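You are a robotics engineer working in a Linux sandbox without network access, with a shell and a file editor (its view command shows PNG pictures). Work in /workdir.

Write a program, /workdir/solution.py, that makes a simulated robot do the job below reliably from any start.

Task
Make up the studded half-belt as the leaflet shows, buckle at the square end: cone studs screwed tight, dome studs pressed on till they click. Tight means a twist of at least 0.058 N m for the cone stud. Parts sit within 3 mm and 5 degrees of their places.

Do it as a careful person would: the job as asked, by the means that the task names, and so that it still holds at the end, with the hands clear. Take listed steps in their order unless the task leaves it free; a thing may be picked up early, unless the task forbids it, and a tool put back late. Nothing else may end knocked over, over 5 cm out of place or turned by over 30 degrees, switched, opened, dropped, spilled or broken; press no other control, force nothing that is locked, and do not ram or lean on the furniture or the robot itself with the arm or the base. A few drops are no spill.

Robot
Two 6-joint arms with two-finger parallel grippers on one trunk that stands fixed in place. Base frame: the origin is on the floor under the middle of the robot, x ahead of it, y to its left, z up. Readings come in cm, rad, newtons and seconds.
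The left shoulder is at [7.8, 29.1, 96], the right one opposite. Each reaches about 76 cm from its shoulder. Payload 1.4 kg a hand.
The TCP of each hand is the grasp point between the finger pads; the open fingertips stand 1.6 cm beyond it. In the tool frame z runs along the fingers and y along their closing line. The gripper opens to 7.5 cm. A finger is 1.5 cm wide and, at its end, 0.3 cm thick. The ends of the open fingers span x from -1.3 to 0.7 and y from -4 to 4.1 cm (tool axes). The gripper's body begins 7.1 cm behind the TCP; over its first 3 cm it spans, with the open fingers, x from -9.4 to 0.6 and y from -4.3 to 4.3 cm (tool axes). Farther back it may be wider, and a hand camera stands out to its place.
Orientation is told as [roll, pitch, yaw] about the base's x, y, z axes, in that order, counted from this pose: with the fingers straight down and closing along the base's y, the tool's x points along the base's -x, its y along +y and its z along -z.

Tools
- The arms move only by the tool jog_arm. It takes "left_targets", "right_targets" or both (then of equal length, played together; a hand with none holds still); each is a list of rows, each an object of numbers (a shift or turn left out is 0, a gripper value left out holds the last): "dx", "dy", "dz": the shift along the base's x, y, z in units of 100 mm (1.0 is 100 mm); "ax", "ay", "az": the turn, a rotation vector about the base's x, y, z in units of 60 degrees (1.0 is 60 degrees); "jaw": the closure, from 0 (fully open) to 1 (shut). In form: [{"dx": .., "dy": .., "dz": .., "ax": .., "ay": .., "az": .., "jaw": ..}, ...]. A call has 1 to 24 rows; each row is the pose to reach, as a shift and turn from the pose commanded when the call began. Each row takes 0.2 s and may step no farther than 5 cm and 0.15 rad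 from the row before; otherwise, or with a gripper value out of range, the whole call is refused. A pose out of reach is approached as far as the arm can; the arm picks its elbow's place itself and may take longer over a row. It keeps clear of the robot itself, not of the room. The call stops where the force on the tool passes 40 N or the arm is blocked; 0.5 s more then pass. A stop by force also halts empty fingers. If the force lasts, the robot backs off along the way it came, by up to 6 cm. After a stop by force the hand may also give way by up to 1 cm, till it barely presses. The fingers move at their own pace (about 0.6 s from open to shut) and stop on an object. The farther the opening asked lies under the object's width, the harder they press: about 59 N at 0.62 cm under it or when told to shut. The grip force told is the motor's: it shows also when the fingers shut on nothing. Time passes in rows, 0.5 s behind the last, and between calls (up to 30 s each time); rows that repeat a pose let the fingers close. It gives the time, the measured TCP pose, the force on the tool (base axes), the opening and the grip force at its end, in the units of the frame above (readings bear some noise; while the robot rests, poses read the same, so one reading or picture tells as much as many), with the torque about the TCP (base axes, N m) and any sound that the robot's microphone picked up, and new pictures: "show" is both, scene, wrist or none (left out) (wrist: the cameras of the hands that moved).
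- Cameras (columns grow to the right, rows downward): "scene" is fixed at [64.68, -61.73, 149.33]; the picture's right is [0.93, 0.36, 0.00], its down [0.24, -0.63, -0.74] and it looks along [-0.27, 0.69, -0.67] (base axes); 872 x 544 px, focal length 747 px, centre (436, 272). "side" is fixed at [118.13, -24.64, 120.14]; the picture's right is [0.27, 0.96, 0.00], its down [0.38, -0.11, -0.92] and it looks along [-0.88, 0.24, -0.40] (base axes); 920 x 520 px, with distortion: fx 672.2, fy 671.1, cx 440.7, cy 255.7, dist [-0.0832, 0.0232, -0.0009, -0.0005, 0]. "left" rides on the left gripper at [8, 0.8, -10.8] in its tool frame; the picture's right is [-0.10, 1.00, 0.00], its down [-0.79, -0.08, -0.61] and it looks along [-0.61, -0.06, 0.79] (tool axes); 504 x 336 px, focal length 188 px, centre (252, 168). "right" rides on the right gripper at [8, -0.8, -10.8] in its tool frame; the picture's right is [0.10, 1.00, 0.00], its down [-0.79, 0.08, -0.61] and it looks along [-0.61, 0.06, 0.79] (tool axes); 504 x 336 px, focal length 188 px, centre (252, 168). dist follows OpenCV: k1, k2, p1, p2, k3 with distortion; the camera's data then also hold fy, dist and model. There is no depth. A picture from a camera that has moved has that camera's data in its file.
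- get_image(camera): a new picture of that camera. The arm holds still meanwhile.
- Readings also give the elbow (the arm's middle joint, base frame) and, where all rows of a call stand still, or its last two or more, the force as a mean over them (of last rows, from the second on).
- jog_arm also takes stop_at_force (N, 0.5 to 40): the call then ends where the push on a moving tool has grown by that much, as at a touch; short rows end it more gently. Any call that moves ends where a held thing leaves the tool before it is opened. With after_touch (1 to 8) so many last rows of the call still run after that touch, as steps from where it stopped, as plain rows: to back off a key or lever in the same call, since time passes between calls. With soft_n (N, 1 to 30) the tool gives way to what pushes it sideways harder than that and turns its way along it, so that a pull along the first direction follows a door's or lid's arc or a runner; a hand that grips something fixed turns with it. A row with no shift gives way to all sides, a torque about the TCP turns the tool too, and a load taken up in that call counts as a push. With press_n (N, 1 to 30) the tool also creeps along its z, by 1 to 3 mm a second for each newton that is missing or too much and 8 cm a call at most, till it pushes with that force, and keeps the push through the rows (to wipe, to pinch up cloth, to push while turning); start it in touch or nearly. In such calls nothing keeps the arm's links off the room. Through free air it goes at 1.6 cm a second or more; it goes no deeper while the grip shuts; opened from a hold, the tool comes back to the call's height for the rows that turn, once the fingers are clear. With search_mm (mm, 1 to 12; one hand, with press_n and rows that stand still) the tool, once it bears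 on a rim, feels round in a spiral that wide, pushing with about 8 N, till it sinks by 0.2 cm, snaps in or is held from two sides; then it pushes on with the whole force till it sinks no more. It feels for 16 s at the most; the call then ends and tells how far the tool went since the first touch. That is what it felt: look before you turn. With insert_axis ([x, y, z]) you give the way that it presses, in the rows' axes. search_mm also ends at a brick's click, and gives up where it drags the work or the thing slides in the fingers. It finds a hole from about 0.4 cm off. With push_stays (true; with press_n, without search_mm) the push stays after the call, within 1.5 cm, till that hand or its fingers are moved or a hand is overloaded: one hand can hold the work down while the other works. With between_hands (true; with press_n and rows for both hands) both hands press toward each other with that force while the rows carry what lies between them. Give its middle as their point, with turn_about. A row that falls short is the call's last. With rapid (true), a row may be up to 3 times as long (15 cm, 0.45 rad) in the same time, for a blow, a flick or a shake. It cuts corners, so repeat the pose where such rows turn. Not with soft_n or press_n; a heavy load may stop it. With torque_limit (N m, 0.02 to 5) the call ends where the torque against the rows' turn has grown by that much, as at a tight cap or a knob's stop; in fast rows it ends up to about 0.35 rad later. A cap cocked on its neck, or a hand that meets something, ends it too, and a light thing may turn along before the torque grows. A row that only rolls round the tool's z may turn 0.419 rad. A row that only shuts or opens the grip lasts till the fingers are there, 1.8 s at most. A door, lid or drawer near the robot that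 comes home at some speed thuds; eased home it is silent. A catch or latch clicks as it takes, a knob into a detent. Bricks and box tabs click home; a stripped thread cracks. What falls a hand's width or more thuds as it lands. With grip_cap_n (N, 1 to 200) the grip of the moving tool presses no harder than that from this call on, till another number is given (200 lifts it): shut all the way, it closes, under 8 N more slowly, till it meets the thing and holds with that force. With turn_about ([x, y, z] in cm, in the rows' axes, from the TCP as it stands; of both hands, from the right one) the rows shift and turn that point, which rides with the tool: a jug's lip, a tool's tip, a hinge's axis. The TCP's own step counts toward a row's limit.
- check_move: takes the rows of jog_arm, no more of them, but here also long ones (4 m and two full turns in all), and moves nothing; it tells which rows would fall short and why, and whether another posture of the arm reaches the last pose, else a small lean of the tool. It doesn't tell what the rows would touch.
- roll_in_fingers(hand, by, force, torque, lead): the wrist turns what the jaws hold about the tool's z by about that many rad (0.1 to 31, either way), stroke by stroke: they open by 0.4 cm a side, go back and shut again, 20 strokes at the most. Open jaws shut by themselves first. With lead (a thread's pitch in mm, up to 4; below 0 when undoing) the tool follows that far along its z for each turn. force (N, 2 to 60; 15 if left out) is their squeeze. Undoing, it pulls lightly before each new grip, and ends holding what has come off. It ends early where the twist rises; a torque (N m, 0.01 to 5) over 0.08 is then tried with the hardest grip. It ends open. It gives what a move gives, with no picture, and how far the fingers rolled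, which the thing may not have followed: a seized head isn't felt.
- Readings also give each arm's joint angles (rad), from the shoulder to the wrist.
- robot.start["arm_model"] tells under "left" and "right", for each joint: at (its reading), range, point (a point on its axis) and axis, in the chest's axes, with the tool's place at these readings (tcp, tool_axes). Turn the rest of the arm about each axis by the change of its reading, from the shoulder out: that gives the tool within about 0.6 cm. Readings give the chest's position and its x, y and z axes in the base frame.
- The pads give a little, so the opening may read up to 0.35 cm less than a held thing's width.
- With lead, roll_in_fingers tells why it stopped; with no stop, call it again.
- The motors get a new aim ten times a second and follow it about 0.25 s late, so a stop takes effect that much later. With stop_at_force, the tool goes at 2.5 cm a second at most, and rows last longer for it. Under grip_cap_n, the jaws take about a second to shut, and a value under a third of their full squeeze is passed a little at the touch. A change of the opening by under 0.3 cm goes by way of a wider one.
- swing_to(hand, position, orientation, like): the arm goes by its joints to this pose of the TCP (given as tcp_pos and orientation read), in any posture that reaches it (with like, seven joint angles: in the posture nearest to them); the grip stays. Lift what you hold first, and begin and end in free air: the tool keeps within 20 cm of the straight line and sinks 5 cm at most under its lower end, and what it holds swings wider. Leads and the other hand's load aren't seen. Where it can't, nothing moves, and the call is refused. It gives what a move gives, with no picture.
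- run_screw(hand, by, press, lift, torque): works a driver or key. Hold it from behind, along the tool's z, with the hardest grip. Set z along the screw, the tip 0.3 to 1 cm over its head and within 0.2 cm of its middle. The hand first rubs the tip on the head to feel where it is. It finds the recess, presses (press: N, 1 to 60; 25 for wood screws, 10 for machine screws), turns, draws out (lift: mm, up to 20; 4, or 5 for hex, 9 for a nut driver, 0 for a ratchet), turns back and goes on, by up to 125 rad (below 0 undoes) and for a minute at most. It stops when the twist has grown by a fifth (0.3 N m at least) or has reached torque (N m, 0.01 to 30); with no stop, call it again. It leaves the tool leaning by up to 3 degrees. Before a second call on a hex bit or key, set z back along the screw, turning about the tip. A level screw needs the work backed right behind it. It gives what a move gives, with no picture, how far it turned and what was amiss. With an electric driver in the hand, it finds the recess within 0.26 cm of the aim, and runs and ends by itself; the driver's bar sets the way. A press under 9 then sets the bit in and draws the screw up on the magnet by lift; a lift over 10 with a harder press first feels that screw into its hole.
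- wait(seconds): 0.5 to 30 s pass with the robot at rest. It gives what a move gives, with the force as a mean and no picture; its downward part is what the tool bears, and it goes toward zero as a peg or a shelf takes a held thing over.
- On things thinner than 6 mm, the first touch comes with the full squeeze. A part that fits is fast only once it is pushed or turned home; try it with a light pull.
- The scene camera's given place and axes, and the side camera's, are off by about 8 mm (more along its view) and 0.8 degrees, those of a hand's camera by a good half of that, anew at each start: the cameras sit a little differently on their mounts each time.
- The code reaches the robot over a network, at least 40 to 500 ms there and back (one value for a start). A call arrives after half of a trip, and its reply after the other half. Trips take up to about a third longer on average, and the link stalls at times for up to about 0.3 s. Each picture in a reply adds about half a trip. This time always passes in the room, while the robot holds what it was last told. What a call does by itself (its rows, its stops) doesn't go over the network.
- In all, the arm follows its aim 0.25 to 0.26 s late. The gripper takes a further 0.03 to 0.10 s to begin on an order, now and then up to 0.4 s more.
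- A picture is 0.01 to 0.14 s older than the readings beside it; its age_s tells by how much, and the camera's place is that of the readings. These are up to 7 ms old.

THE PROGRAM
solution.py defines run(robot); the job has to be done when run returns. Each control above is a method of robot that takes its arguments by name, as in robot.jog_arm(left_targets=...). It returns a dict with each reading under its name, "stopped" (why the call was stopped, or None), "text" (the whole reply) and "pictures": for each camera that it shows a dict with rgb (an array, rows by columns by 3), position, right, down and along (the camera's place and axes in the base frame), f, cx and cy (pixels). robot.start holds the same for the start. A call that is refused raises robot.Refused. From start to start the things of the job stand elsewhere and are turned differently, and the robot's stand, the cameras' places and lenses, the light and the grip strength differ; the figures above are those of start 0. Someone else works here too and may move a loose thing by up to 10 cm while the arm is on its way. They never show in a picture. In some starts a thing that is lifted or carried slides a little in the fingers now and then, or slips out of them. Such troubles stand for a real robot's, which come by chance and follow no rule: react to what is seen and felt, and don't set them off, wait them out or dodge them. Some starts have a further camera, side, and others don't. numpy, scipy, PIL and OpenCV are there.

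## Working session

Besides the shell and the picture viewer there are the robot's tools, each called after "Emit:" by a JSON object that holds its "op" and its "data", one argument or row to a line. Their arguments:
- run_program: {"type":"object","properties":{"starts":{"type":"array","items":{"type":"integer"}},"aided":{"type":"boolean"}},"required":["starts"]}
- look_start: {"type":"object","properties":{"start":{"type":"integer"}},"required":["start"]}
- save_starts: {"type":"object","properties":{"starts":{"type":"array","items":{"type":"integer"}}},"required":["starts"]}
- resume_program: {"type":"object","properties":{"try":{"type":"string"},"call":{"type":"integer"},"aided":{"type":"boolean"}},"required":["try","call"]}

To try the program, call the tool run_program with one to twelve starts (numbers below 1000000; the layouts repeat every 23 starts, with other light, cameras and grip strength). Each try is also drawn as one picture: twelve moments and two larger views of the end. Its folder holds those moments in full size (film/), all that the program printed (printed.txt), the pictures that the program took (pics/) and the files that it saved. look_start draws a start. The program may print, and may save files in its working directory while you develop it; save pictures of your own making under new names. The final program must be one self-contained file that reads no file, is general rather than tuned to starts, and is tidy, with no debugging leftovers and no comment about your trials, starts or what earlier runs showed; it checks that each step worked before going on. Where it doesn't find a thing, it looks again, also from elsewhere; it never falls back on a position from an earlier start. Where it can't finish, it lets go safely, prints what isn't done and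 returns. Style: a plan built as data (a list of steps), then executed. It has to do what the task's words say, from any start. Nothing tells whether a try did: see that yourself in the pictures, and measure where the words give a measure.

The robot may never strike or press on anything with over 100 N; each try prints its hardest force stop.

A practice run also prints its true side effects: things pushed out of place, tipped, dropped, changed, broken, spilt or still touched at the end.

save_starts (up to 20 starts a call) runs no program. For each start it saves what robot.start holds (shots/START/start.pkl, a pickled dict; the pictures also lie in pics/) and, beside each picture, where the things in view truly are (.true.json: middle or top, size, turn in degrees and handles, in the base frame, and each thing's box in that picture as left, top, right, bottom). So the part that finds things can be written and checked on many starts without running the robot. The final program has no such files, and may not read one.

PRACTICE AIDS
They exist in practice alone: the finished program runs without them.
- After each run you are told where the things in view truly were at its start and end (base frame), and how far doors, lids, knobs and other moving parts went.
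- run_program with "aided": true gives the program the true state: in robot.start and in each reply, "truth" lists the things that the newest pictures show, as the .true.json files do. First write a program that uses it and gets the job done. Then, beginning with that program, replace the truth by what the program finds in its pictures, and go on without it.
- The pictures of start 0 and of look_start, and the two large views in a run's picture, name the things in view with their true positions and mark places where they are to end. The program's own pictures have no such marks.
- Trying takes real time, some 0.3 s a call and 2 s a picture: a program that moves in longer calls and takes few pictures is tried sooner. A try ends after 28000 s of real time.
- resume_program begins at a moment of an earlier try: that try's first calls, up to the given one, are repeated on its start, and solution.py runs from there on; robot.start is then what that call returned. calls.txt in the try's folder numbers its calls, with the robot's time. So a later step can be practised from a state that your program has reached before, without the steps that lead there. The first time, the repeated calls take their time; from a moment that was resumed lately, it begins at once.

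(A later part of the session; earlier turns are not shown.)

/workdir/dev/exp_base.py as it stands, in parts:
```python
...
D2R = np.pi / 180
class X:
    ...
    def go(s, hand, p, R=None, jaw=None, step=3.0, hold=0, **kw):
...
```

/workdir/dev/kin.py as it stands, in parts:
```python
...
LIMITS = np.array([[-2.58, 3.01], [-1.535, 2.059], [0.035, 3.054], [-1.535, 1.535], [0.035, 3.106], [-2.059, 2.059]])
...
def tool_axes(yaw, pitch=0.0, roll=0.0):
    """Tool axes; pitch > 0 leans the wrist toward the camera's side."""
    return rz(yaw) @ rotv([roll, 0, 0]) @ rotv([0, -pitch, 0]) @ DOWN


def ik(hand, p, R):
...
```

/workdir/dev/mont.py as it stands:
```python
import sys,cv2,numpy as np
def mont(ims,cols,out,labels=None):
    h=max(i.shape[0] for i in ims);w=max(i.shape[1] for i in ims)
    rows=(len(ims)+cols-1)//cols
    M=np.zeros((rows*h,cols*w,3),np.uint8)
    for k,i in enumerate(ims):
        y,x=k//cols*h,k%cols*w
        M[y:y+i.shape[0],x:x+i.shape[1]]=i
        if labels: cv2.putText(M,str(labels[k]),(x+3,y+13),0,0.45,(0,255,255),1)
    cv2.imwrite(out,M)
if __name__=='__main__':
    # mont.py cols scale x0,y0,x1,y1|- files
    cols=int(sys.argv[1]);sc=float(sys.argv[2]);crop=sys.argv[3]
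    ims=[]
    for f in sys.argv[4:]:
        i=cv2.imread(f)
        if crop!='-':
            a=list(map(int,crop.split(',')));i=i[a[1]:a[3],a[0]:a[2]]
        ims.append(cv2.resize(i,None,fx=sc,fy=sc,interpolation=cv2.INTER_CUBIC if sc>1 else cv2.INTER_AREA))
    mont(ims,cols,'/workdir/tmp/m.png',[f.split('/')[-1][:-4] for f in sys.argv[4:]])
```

View /workdir/tmp/a.png

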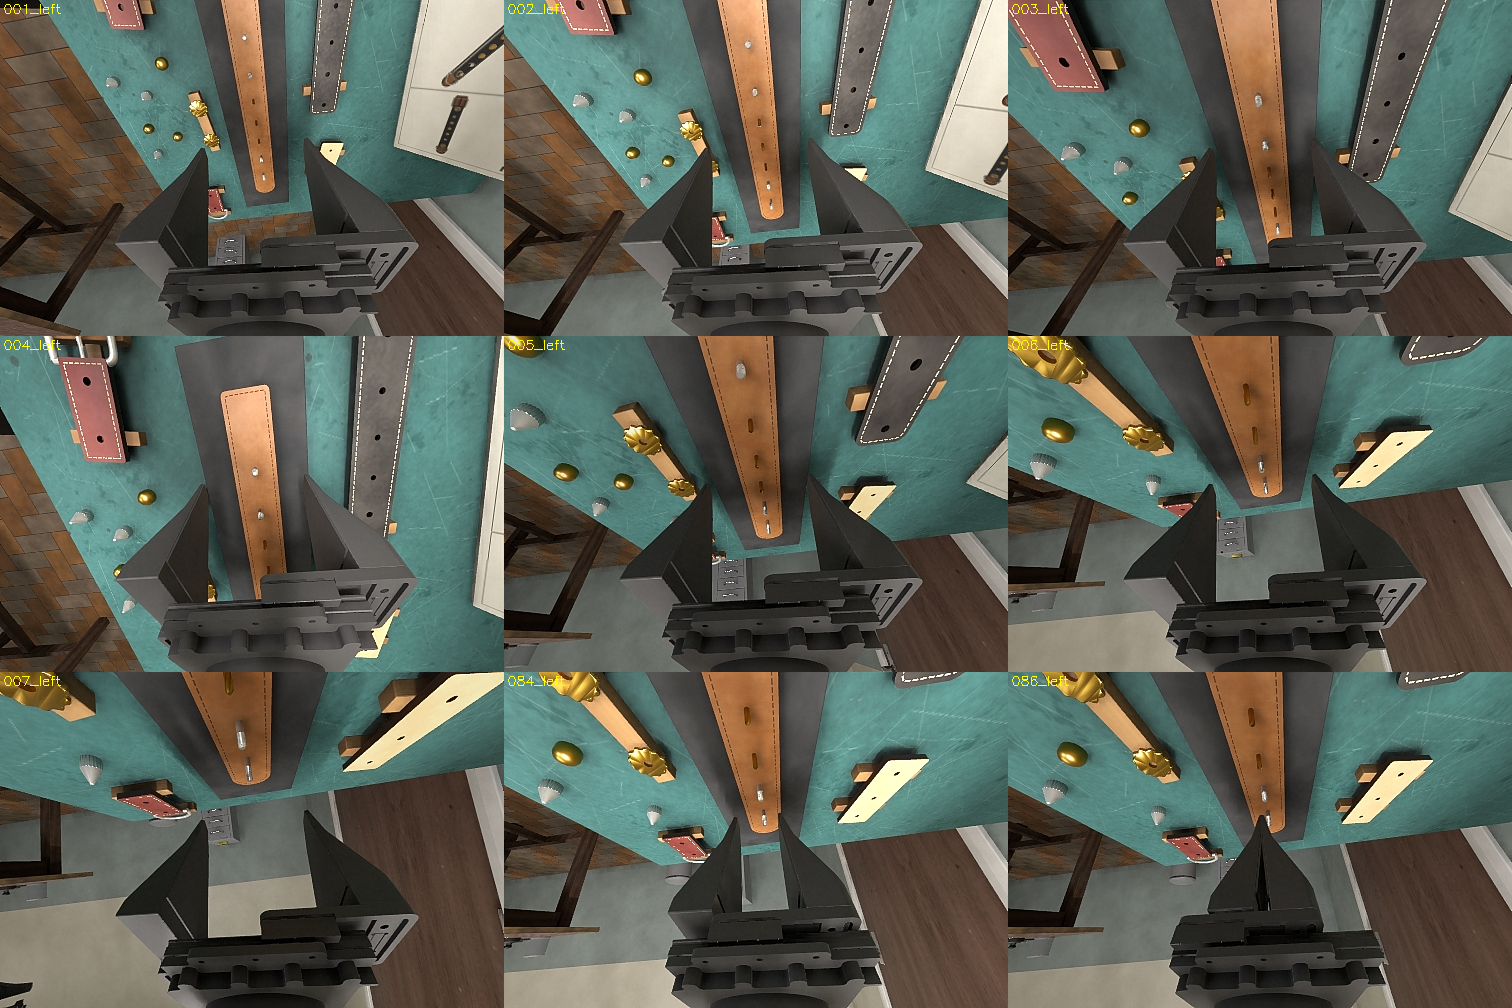

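View /workdir/tmp/m.png

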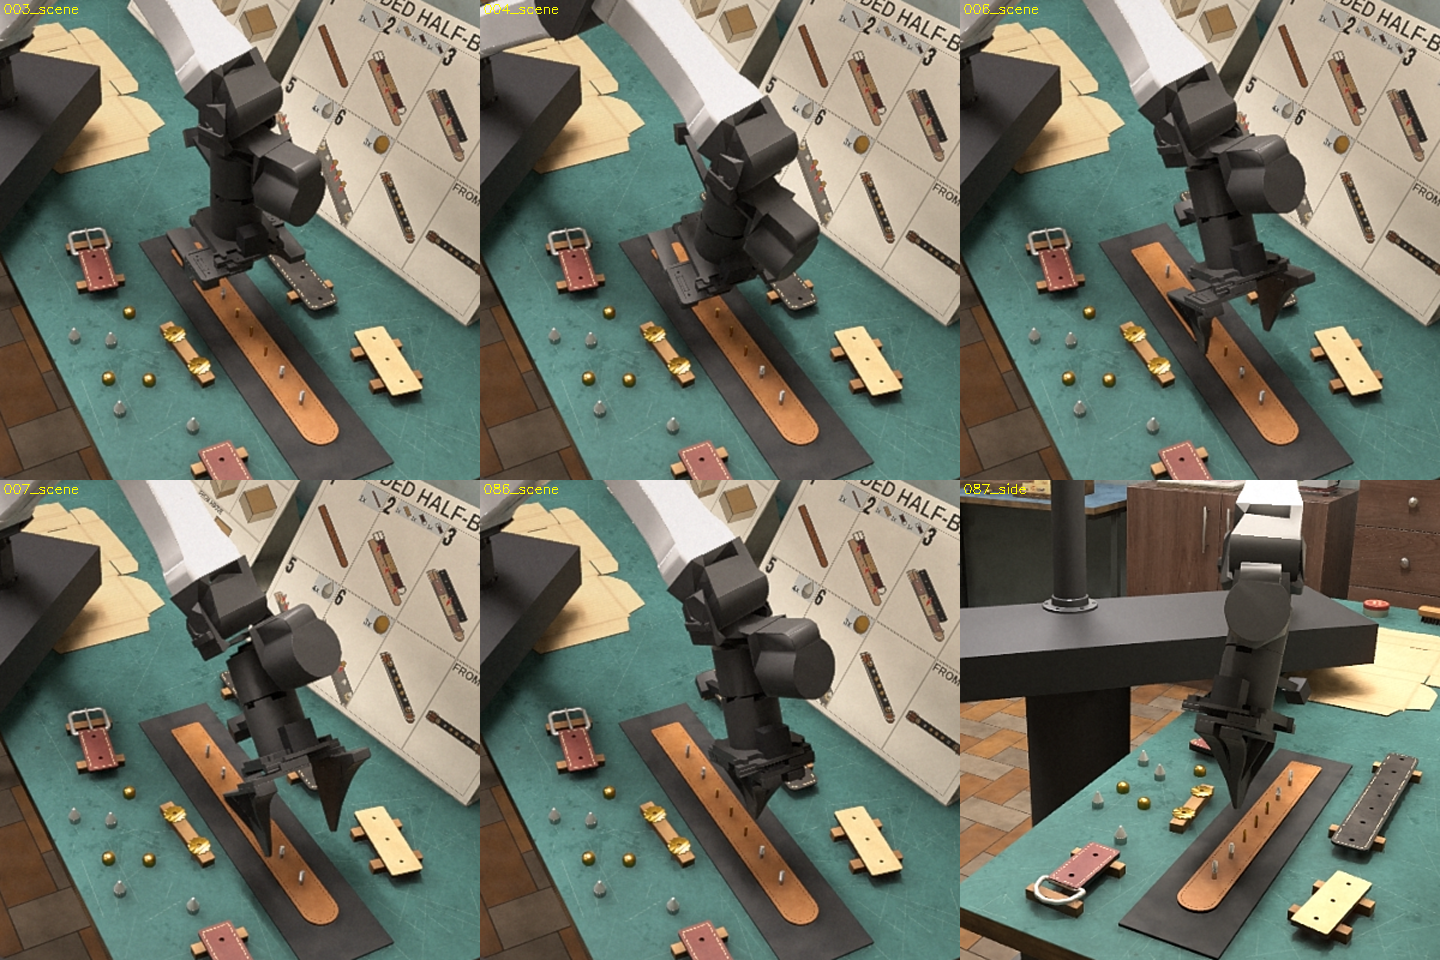

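```bash
cd /workdir; cat > dev/e2.py <<'E'
def main(x):
    T=x.last['truth']
    def f(n,i=0):
        t=[t for t in T if t['name']==n][i]; return np.array(t['centre']),t['yaw']
    def shot(h,c,yaw,s,z,pit,jaw=0.0,lat=0):
        u=np.array([np.cos(yaw*D2R),np.sin(yaw*D2R),0]); p=c+s*u+lat*np.array([-u[1],u[0],0]); p[2]=z
        R=tool_axes(yaw*D2R,pit*D2R); q,sl=ik(h,p,R)
        if sl<0.3 or (q<LIMITS[:,0]+.02).any() or (q>LIMITS[:,1]-.02).any():
            print('skip',h,c,yaw,s,z,pit,q,sl); return
        x.go(h,p,R,jaw=jaw,step=4.5)
        r=x.go(h,p,R,show='wrist'); print(len(x.log),h,c,yaw,s,z,pit)
    h='left'
    home=x.cmd[h]
    c,y=f('buckle tab')
    for a in [(y,0,80,-25),(y,2,79,0),(y,6,81,30),(y+60,0,80,0),(y+60,6,81,35),(y-70,0,80,0),(y-70,5,81,30)]: shot(h,c,*a)
    c,y=f('cone stud')
    for a in [(-45,0,80,-25),(-45,2,79,0),(-45,8,80,40),(-80,8,79,40),(-10,8,79,40)]: shot(h,c,*a)
    c,y=f('washer rest')
    for a in [(-45,0,80,-10),(-45,2,79,10),(-45,6,80,40),(0,8,80,40),(-90,6,80,30)]: shot(h,c,*a)
    c,y=f('backing strap')
    for a in [(y,-14,80,-25),(y,-12,80,0),(y,-8,80,30),(y,-3,80,30),(y,2,80,30),(y,8,80,35),(y,14,80,42),(y+50,7,80,40),(y+80,6,80,35),(y+80,0,82,0),(y-50,6,80,35),(y-60,0,82,0)]: shot(h,c,*a)
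    c2=c+np.array([-6,6,0])
    for a in [(y+50,7,80,40),(y+85,6,80,40),(y-70,6,80,35)]: shot(h,c2,*a)
    c,y=f('face strap')
    for a in [(y,-8,80,-20),(y,-8,80,20),(y,0,80,-10),(y,4,80,20),(y,14,80,35),(y-40,0,82,10)]: shot(h,c,*a)
    x.go(h,[30,35,95],tool_axes(0))
    h='right'
    c,y=f('ring tab')
    for a in [(20,0,85,20),(20,0,80,10),(20,6,81,35),(y-20,0,80,-10),(y-30,4,80,20),(-40,0,80,10),(-40,5,80,30)]: shot(h,c,*a)
    c,y=f('backing strap'); c2=c+np.array([7,-7,0])
    for a in [(45,0,82,30),(45,5,80,40),(80,0,81,35),(10,4,80,40)]: shot(h,c2,*a)
    for a in [(45,0,84,30),(45,6,80,40)]: shot(h,c,*a)
    for j in (0.3,0.5,0.7,0.8,0.9,1.0): shot(h,np.array([42,-4,0.]),45,0,84,0,jaw=j)
    x.go(h,[28,-42,95],tool_axes(0),show='scene')
E
cat dev/kin.py dev/exp_base.py dev/e2.py > solution.py
python3 -c "
import pickle
for i in range(23):
    d=pickle.load(open(f'shots/{i}/start.pkl','rb'))
    print(i,[(k,v['f'],v['cx'],'dist' in v) for k,v in d['pictures'].items()])
" | head -8
```

```text
0 [('scene', 747.3, 436.0, False), ('right', 187.7, 252.0, False), ('left', 187.7, 252.0, False), ('side', 672.2, 440.7, True)]
1 [('scene', 742.4, 436.0, False), ('right', 187.7, 252.0, False), ('left', 187.7, 252.0, False), ('side', 665.1, 440.7, True)]
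2 [('scene', 747.3, 436.0, False), ('right', 187.7, 252.0, False), ('left', 187.7, 252.0, False), ('side', 616.9, 440.7, True)]
3 [('scene', 747.3, 436.0, False), ('right', 187.7, 252.0, False), ('left', 187.7, 252.0, False), ('side', 672.2, 440.7, True)]
4 [('scene', 747.3, 436.0, False), ('right', 187.7, 252.0, False), ('left', 187.7, 252.0, False), ('side', 630.8, 440.7, True)]
5 [('scene', 726.7, 436.0, False), ('right', 187.7, 252.0, False), ('left', 187.7, 252.0, False), ('side', 672.2, 440.7, True)]
6 [('scene', 747.3, 436.0, False), ('right', 187.7, 252.0, False), ('left', 187.7, 252.0, False), ('side', 623.3, 440.7, True)]
7 [('scene', 719.8, 436.0, False), ('right', 187.7, 252.0, False), ('left', 187.7, 252.0, False), ('side', 641.5, 440.7, True)]
```

Emit:
{"op": "run_program", "data": {
  "starts": [0],
  "aided": true
}}

```text
start 0: the program ran to its end; ended at 173 s after 110 calls; force stops 0; side effects: none; picture: runs/005_start0/film.png
truly, at the start (base frame, cm): buckle tab middle [27.2, 14.7, 75.5], turned -55.0 degrees; ring tab middle [54.1, -11.8, 75.5], turned 133.0 degrees; filler strip middle [65.1, 10.1, 75.5], turned -54.0 degrees; face strap middle [48.0, 25.5, 75.4], turned -46.0 degrees; rosette washer middle [41.2, 5.9, 75.3], turned -41.0 degrees; rosette washer middle [45.5, 2.2, 75.3], turned -41.0 degrees; cone stud middle [34.4, 2.9, 75.0], turned 23.0 degrees; cone stud middle [30.2, 2.1, 75.0], turned -144.0 degrees; cone stud middle [47.4, -5.5, 75.0], turned -79.0 degrees; cone stud middle [39.3, -6.1, 75.0], turned 105.0 degrees; dome stud middle [34.6, 8.2, 74.6], turned 74.0 degrees; dome stud middle [36.3, -2.3, 74.6], turned 8.0 degrees; dome stud middle [40.7, -1.0, 74.6], turned -172.0 degrees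; strap rest middle [27.3, 14.5, 74.6], turned -55.0 degrees; washer rest middle [43.3, 4.1, 74.6], turned -41.0 degrees; backing strap middle [49.1, 9.6, 75.6], turned -45.0 degrees
truly, at the end (base frame, cm): buckle tab middle [27.2, 14.7, 75.5], turned -55.0 degrees; ring tab middle [54.1, -11.8, 75.5], turned 133.0 degrees; filler strip middle [65.1, 10.1, 75.5], turned -54.0 degrees; face strap middle [48.0, 25.5, 75.4], turned -46.0 degrees; rosette washer middle [41.2, 5.9, 75.3], turned -41.0 degrees; rosette washer middle [45.5, 2.2, 75.3], turned -41.0 degrees; cone stud middle [34.4, 2.9, 75.0], turned 23.0 degrees; cone stud middle [30.2, 2.1, 75.0], turned -144.0 degrees; cone stud middle [47.4, -5.5, 75.0], turned -79.0 degrees; cone stud middle [39.3, -6.1, 75.0], turned 105.0 degrees; dome stud middle [34.6, 8.2, 74.6], turned 74.0 degrees; dome stud middle [36.3, -2.3, 74.6], turned 8.0 degrees; dome stud middle [45.4, -2.7, 74.6], turned -173.0 degrees; brown box lid flap middle [18.2, 37.6, 74.1], turned to 0.0 degrees (shut 90.0, open 0.0); brown box left lid wing middle [19.8, 50.6, 74.1], turned to 0.0 degrees (shut 90.0, open 0.0); brown box lid middle [12.3, 43.5, 74.1], turned to 0.0 degrees (shut 90.0, open 0.0)
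truly, parts that move: brown box lid flap turns from 90 (shut) to 0 (open) degrees: 0 at the start, 0 to 0 on the way, 0 at the end; brown box left lid wing turns from 90 (shut) to 0 (open) degrees: 0 at the start, 0 to 0 on the way, 0 at the end; brown box lid turns from 90 (shut) to 0 (open) degrees: 0 at the start, 0 to 0 on the way, 0 at the end
3 left [27.2 14.7 75.5] -55.0 0 80 -25
5 left [27.2 14.7 75.5] -55.0 2 79 0
7 left [27.2 14.7 75.5] -55.0 6 81 30
9 left [27.2 14.7 75.5] 5.0 0 80 0
11 left [27.2 14.7 75.5] 5.0 6 81 35
13 left [27.2 14.7 75.5] -125.0 0 80 0
15 left [27.2 14.7 75.5] -125.0 5 81 30
skip left [34.4  2.9 75. ] -45 0 80 -25 [ 0.767  1.441  0.351  1.786  1.579 -0.017] 0.07910525299900684
17 left [34.4  2.9 75. ] -45 2 79 0
19 left [34.4  2.9 75. ] -45 8 80 40
21 left [34.4  2.9 75. ] -80 8 79 40
23 left [34.4  2.9 75. ] -10 8 79 40
skip left [43.3  4.1 74.6] -45 0 80 -10 [ 0.631  1.438  0.24   1.636  1.597 -0.152] -0.6364374527179635
25 left [43.3  4.1 74.6] -45 2 79 10
27 left [43.3  4.1 74.6] -45 6 80 40
29 left [43.3  4.1 74.6] 0 8 80 40
31 left [43.3  4.1 74.6] -90 6 80 30
33 left [49.1  9.6 75.6] -45.0 -14 80 -25
35 left [49.1  9.6 75.6] -45.0 -12 80 0
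37 left [49.1  9.6 75.6] -45.0 -8 80 30
39 left [49.1  9.6 75.6] -45.0 -3 80 30
41 left [49.1  9.6 75.6] -45.0 2 80 30
43 left [49.1  9.6 75.6] -45.0 8 80 35
45 left [49.1  9.6 75.6] -45.0 14 80 42
47 left [49.1  9.6 75.6] 5.0 7 80 40
49 left [49.1  9.6 75.6] 35.0 6 80 35
51 left [49.1  9.6 75.6] 35.0 0 82 0
53 left [49.1  9.6 75.6] -95.0 6 80 35
55 left [49.1  9.6 75.6] -105.0 0 82 0
57 left [43.1 15.6 75.6] 5.0 7 80 40
59 left [43.1 15.6 75.6] 40.0 6 80 40
61 left [43.1 15.6 75.6] -115.0 6 80 35
63 left [48.  25.5 75.4] -46.0 -8 80 -20
65 left [48.  25.5 75.4] -46.0 -8 80 20
67 left [48.  25.5 75.4] -46.0 0 80 -10
69 left [48.  25.5 75.4] -46.0 4 80 20
71 left [48.  25.5 75.4] -46.0 14 80 35
73 left [48.  25.5 75.4] -86.0 0 82 10
76 right [ 54.1 -11.8  75.5] 20 0 85 20
78 right [ 54.1 -11.8  75.5] 20 0 80 10
80 right [ 54.1 -11.8  75.5] 20 6 81 35
82 right [ 54.1 -11.8  75.5] 113.0 0 80 -10
84 right [ 54.1 -11.8  75.5] 103.0 4 80 20
86 right [ 54.1 -11.8  75.5] -40 0 80 10
88 right [ 54.1 -11.8  75.5] -40 5 80 30
90 right [56.1  2.6 75.6] 45 0 82 30
92 right [56.1  2.6 75.6] 45 5 80 40
skip right [56.1  2.6 75.6] 80 0 81 35 [ 0.499  1.361  0.354  1.015  1.106 -0.798] 0.0831366567439531
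94 right [56.1  2.6 75.6] 10 4 80 40
96 right [49.1  9.6 75.6] 45 0 84 30
98 right [49.1  9.6 75.6] 45 6 80 40
100 right [42. -4.  0.] 45 0 84 0
102 right [42. -4.  0.] 45 0 84 0
104 right [42. -4.  0.] 45 0 84 0
106 right [42. -4.  0.] 45 0 84 0
108 right [42. -4.  0.] 45 0 84 0
110 right [42. -4.  0.] 45 0 84 0
```

```bash
cd /workdir; d=$(ls -d runs/*start0 | tail -1); echo $d; grep -E "skip|STOP" $d/printed.txt; ls $d/pics/*.png | wc -l;  python3 dev/mont.py 8 0.45 0,0,504,260 $(ls $d/pics/*_{left,right}.png | grep -v 000_)
```

```text
runs/005_start0
skip left [34.4  2.9 75. ] -45 0 80 -25 [ 0.767  1.441  0.351  1.786  1.579 -0.017] 0.07910525299900684
skip left [43.3  4.1 74.6] -45 0 80 -10 [ 0.631  1.438  0.24   1.636  1.597 -0.152] -0.6364374527179635
skip right [56.1  2.6 75.6] 80 0 81 35 [ 0.499  1.361  0.354  1.015  1.106 -0.798] 0.0831366567439531
59
```

View /workdir/tmp/m.png

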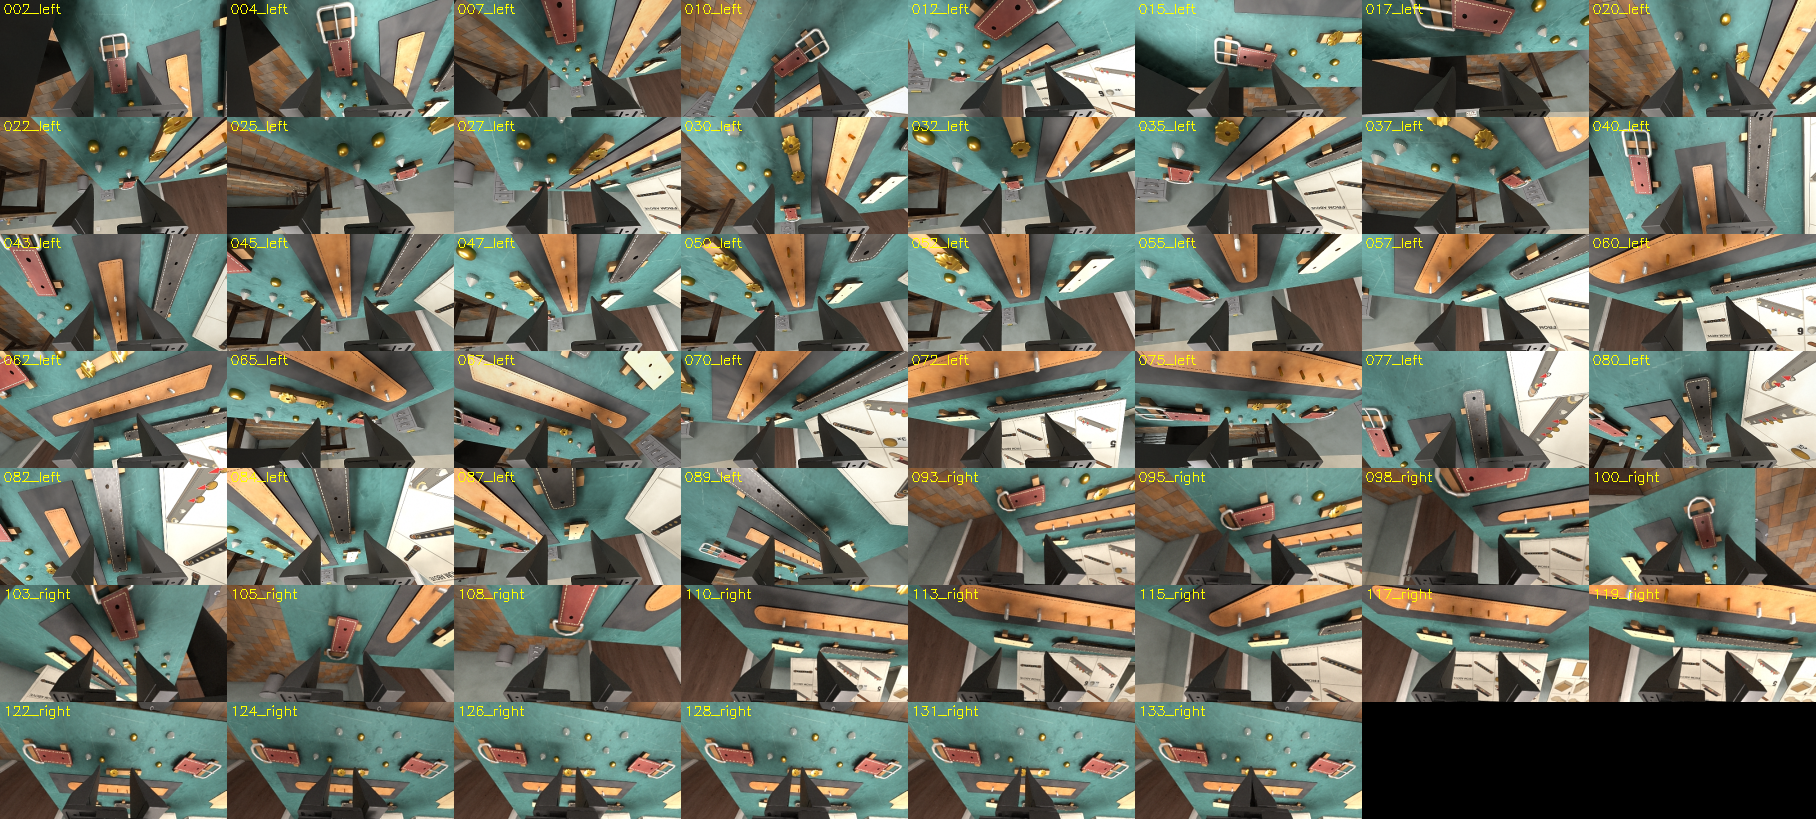

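```bash
cd /workdir; python3 - <<'E'
import cv2,sys
sys.path.insert(0,'dev')
from mont import mont
L=[('072_left',130,0,250,80),('119_right',130,0,250,80),('022_left',100,0,220,80),('035_left',140,0,260,80),('004_left',190,0,330,93),('004_left',190,85,330,178),('108_right',190,30,340,130),('032_left',180,30,300,110),('027_left',90,20,210,100),('133_right',185,130,335,230),('124_right',170,130,320,230),('087_left',170,10,320,110)]
ims=[cv2.resize(cv2.imread(f'runs/005_start0/pics/{n}.png')[b:d,a:c],(480,320),interpolation=cv2.INTER_CUBIC) for n,a,b,c,d in L]
for k in (9,10): ims[k]=(255*(ims[k]/255.)**0.5).astype('uint8')
mont(ims,3,'tmp/m.png')
E
```

```text
(no output)
```

View /workdir/tmp/m.png

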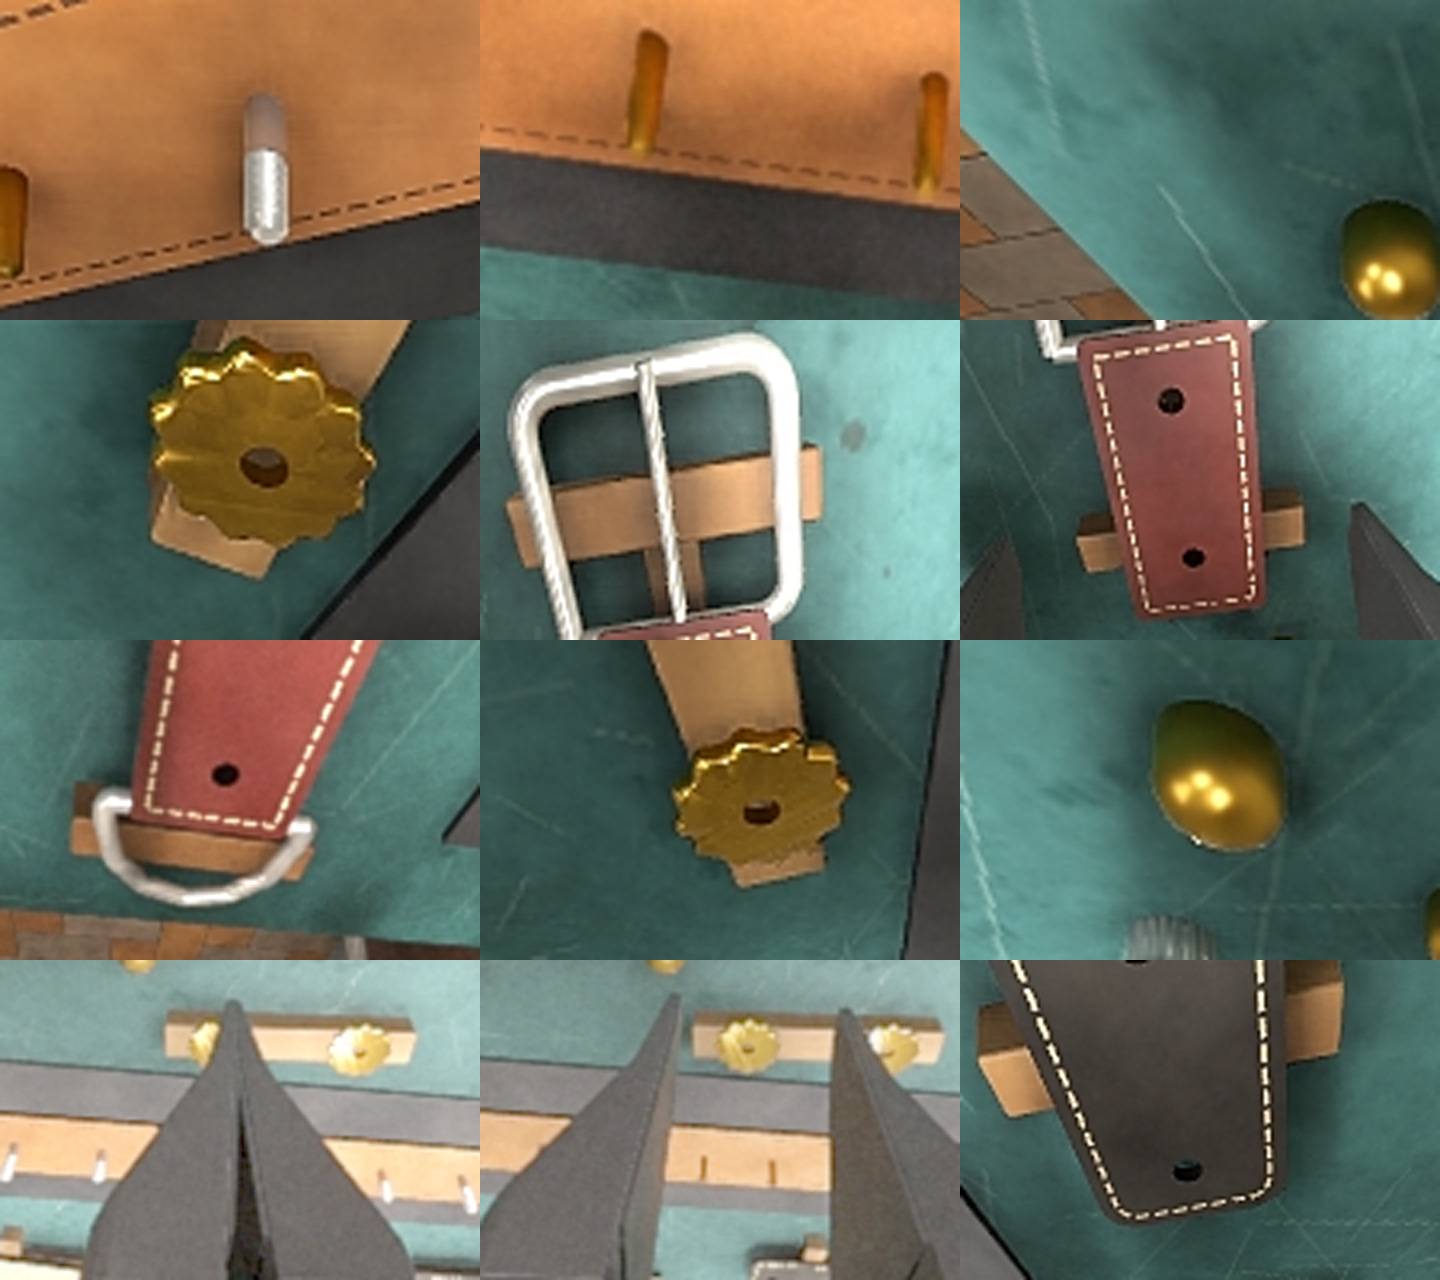

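```bash
cd /workdir; python3 - <<'E'
import cv2,pickle,numpy as np,json
def rect(pic,c,yaw,z,hx,hy,s):
    u=np.array([np.cos(yaw),np.sin(yaw),0]);v=np.array([-u[1],u[0],0])
    X,Y=np.meshgrid(np.arange(-hx,hx,1/s),np.arange(hy,-hy,-1/s))
    P=np.array([c[0],c[1],z])+X[...,None]*u+Y[...,None]*v-pic['position']
    d=P@pic['along']
    im=cv2.remap(pic['rgb'][...,::-1].copy(),(P@pic['right']/d*pic['f']+pic['cx']-.5).astype('f'),(P@pic['down']/d*pic['f']+pic['cy']-.5).astype('f'),cv2.INTER_CUBIC)
    for x in range(-hx,hx+1):
        cv2.line(im,(int((x+hx)*s),0),(int((x+hx)*s),12 if x%5 else 25),(0,255,255),1)
    for y in range(-hy,hy+1):
        cv2.line(im,(0,int((hy-y)*s)),(12 if y%5 else 25,int((hy-y)*s)),(0,255,255),1)
    return im
st=15
pic=pickle.load(open(f'shots/{st}/start.pkl','rb'))['pictures']['scene']
T={t['name']:t for f in ('scene','left','side','right') for t in json.load(open(f'shots/{st}/pics/000_{f}.true.json'))['things']}
g=lambda n,z,hx,hy:rect(pic,T[n]['centre'],np.radians(T[n]['yaw']),z,hx,hy,30)
a=g('backing strap',74.75,24,7)
b=np.hstack([g('buckle tab',75.8,8,4),g('ring tab',75.8,8,4),g('filler strip',75.8,8,4)])
c=g('face strap',75.55,24,5)
cv2.imwrite('tmp/m.png',np.vstack([a,b,c]))
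E
```

```text
(no output)
```

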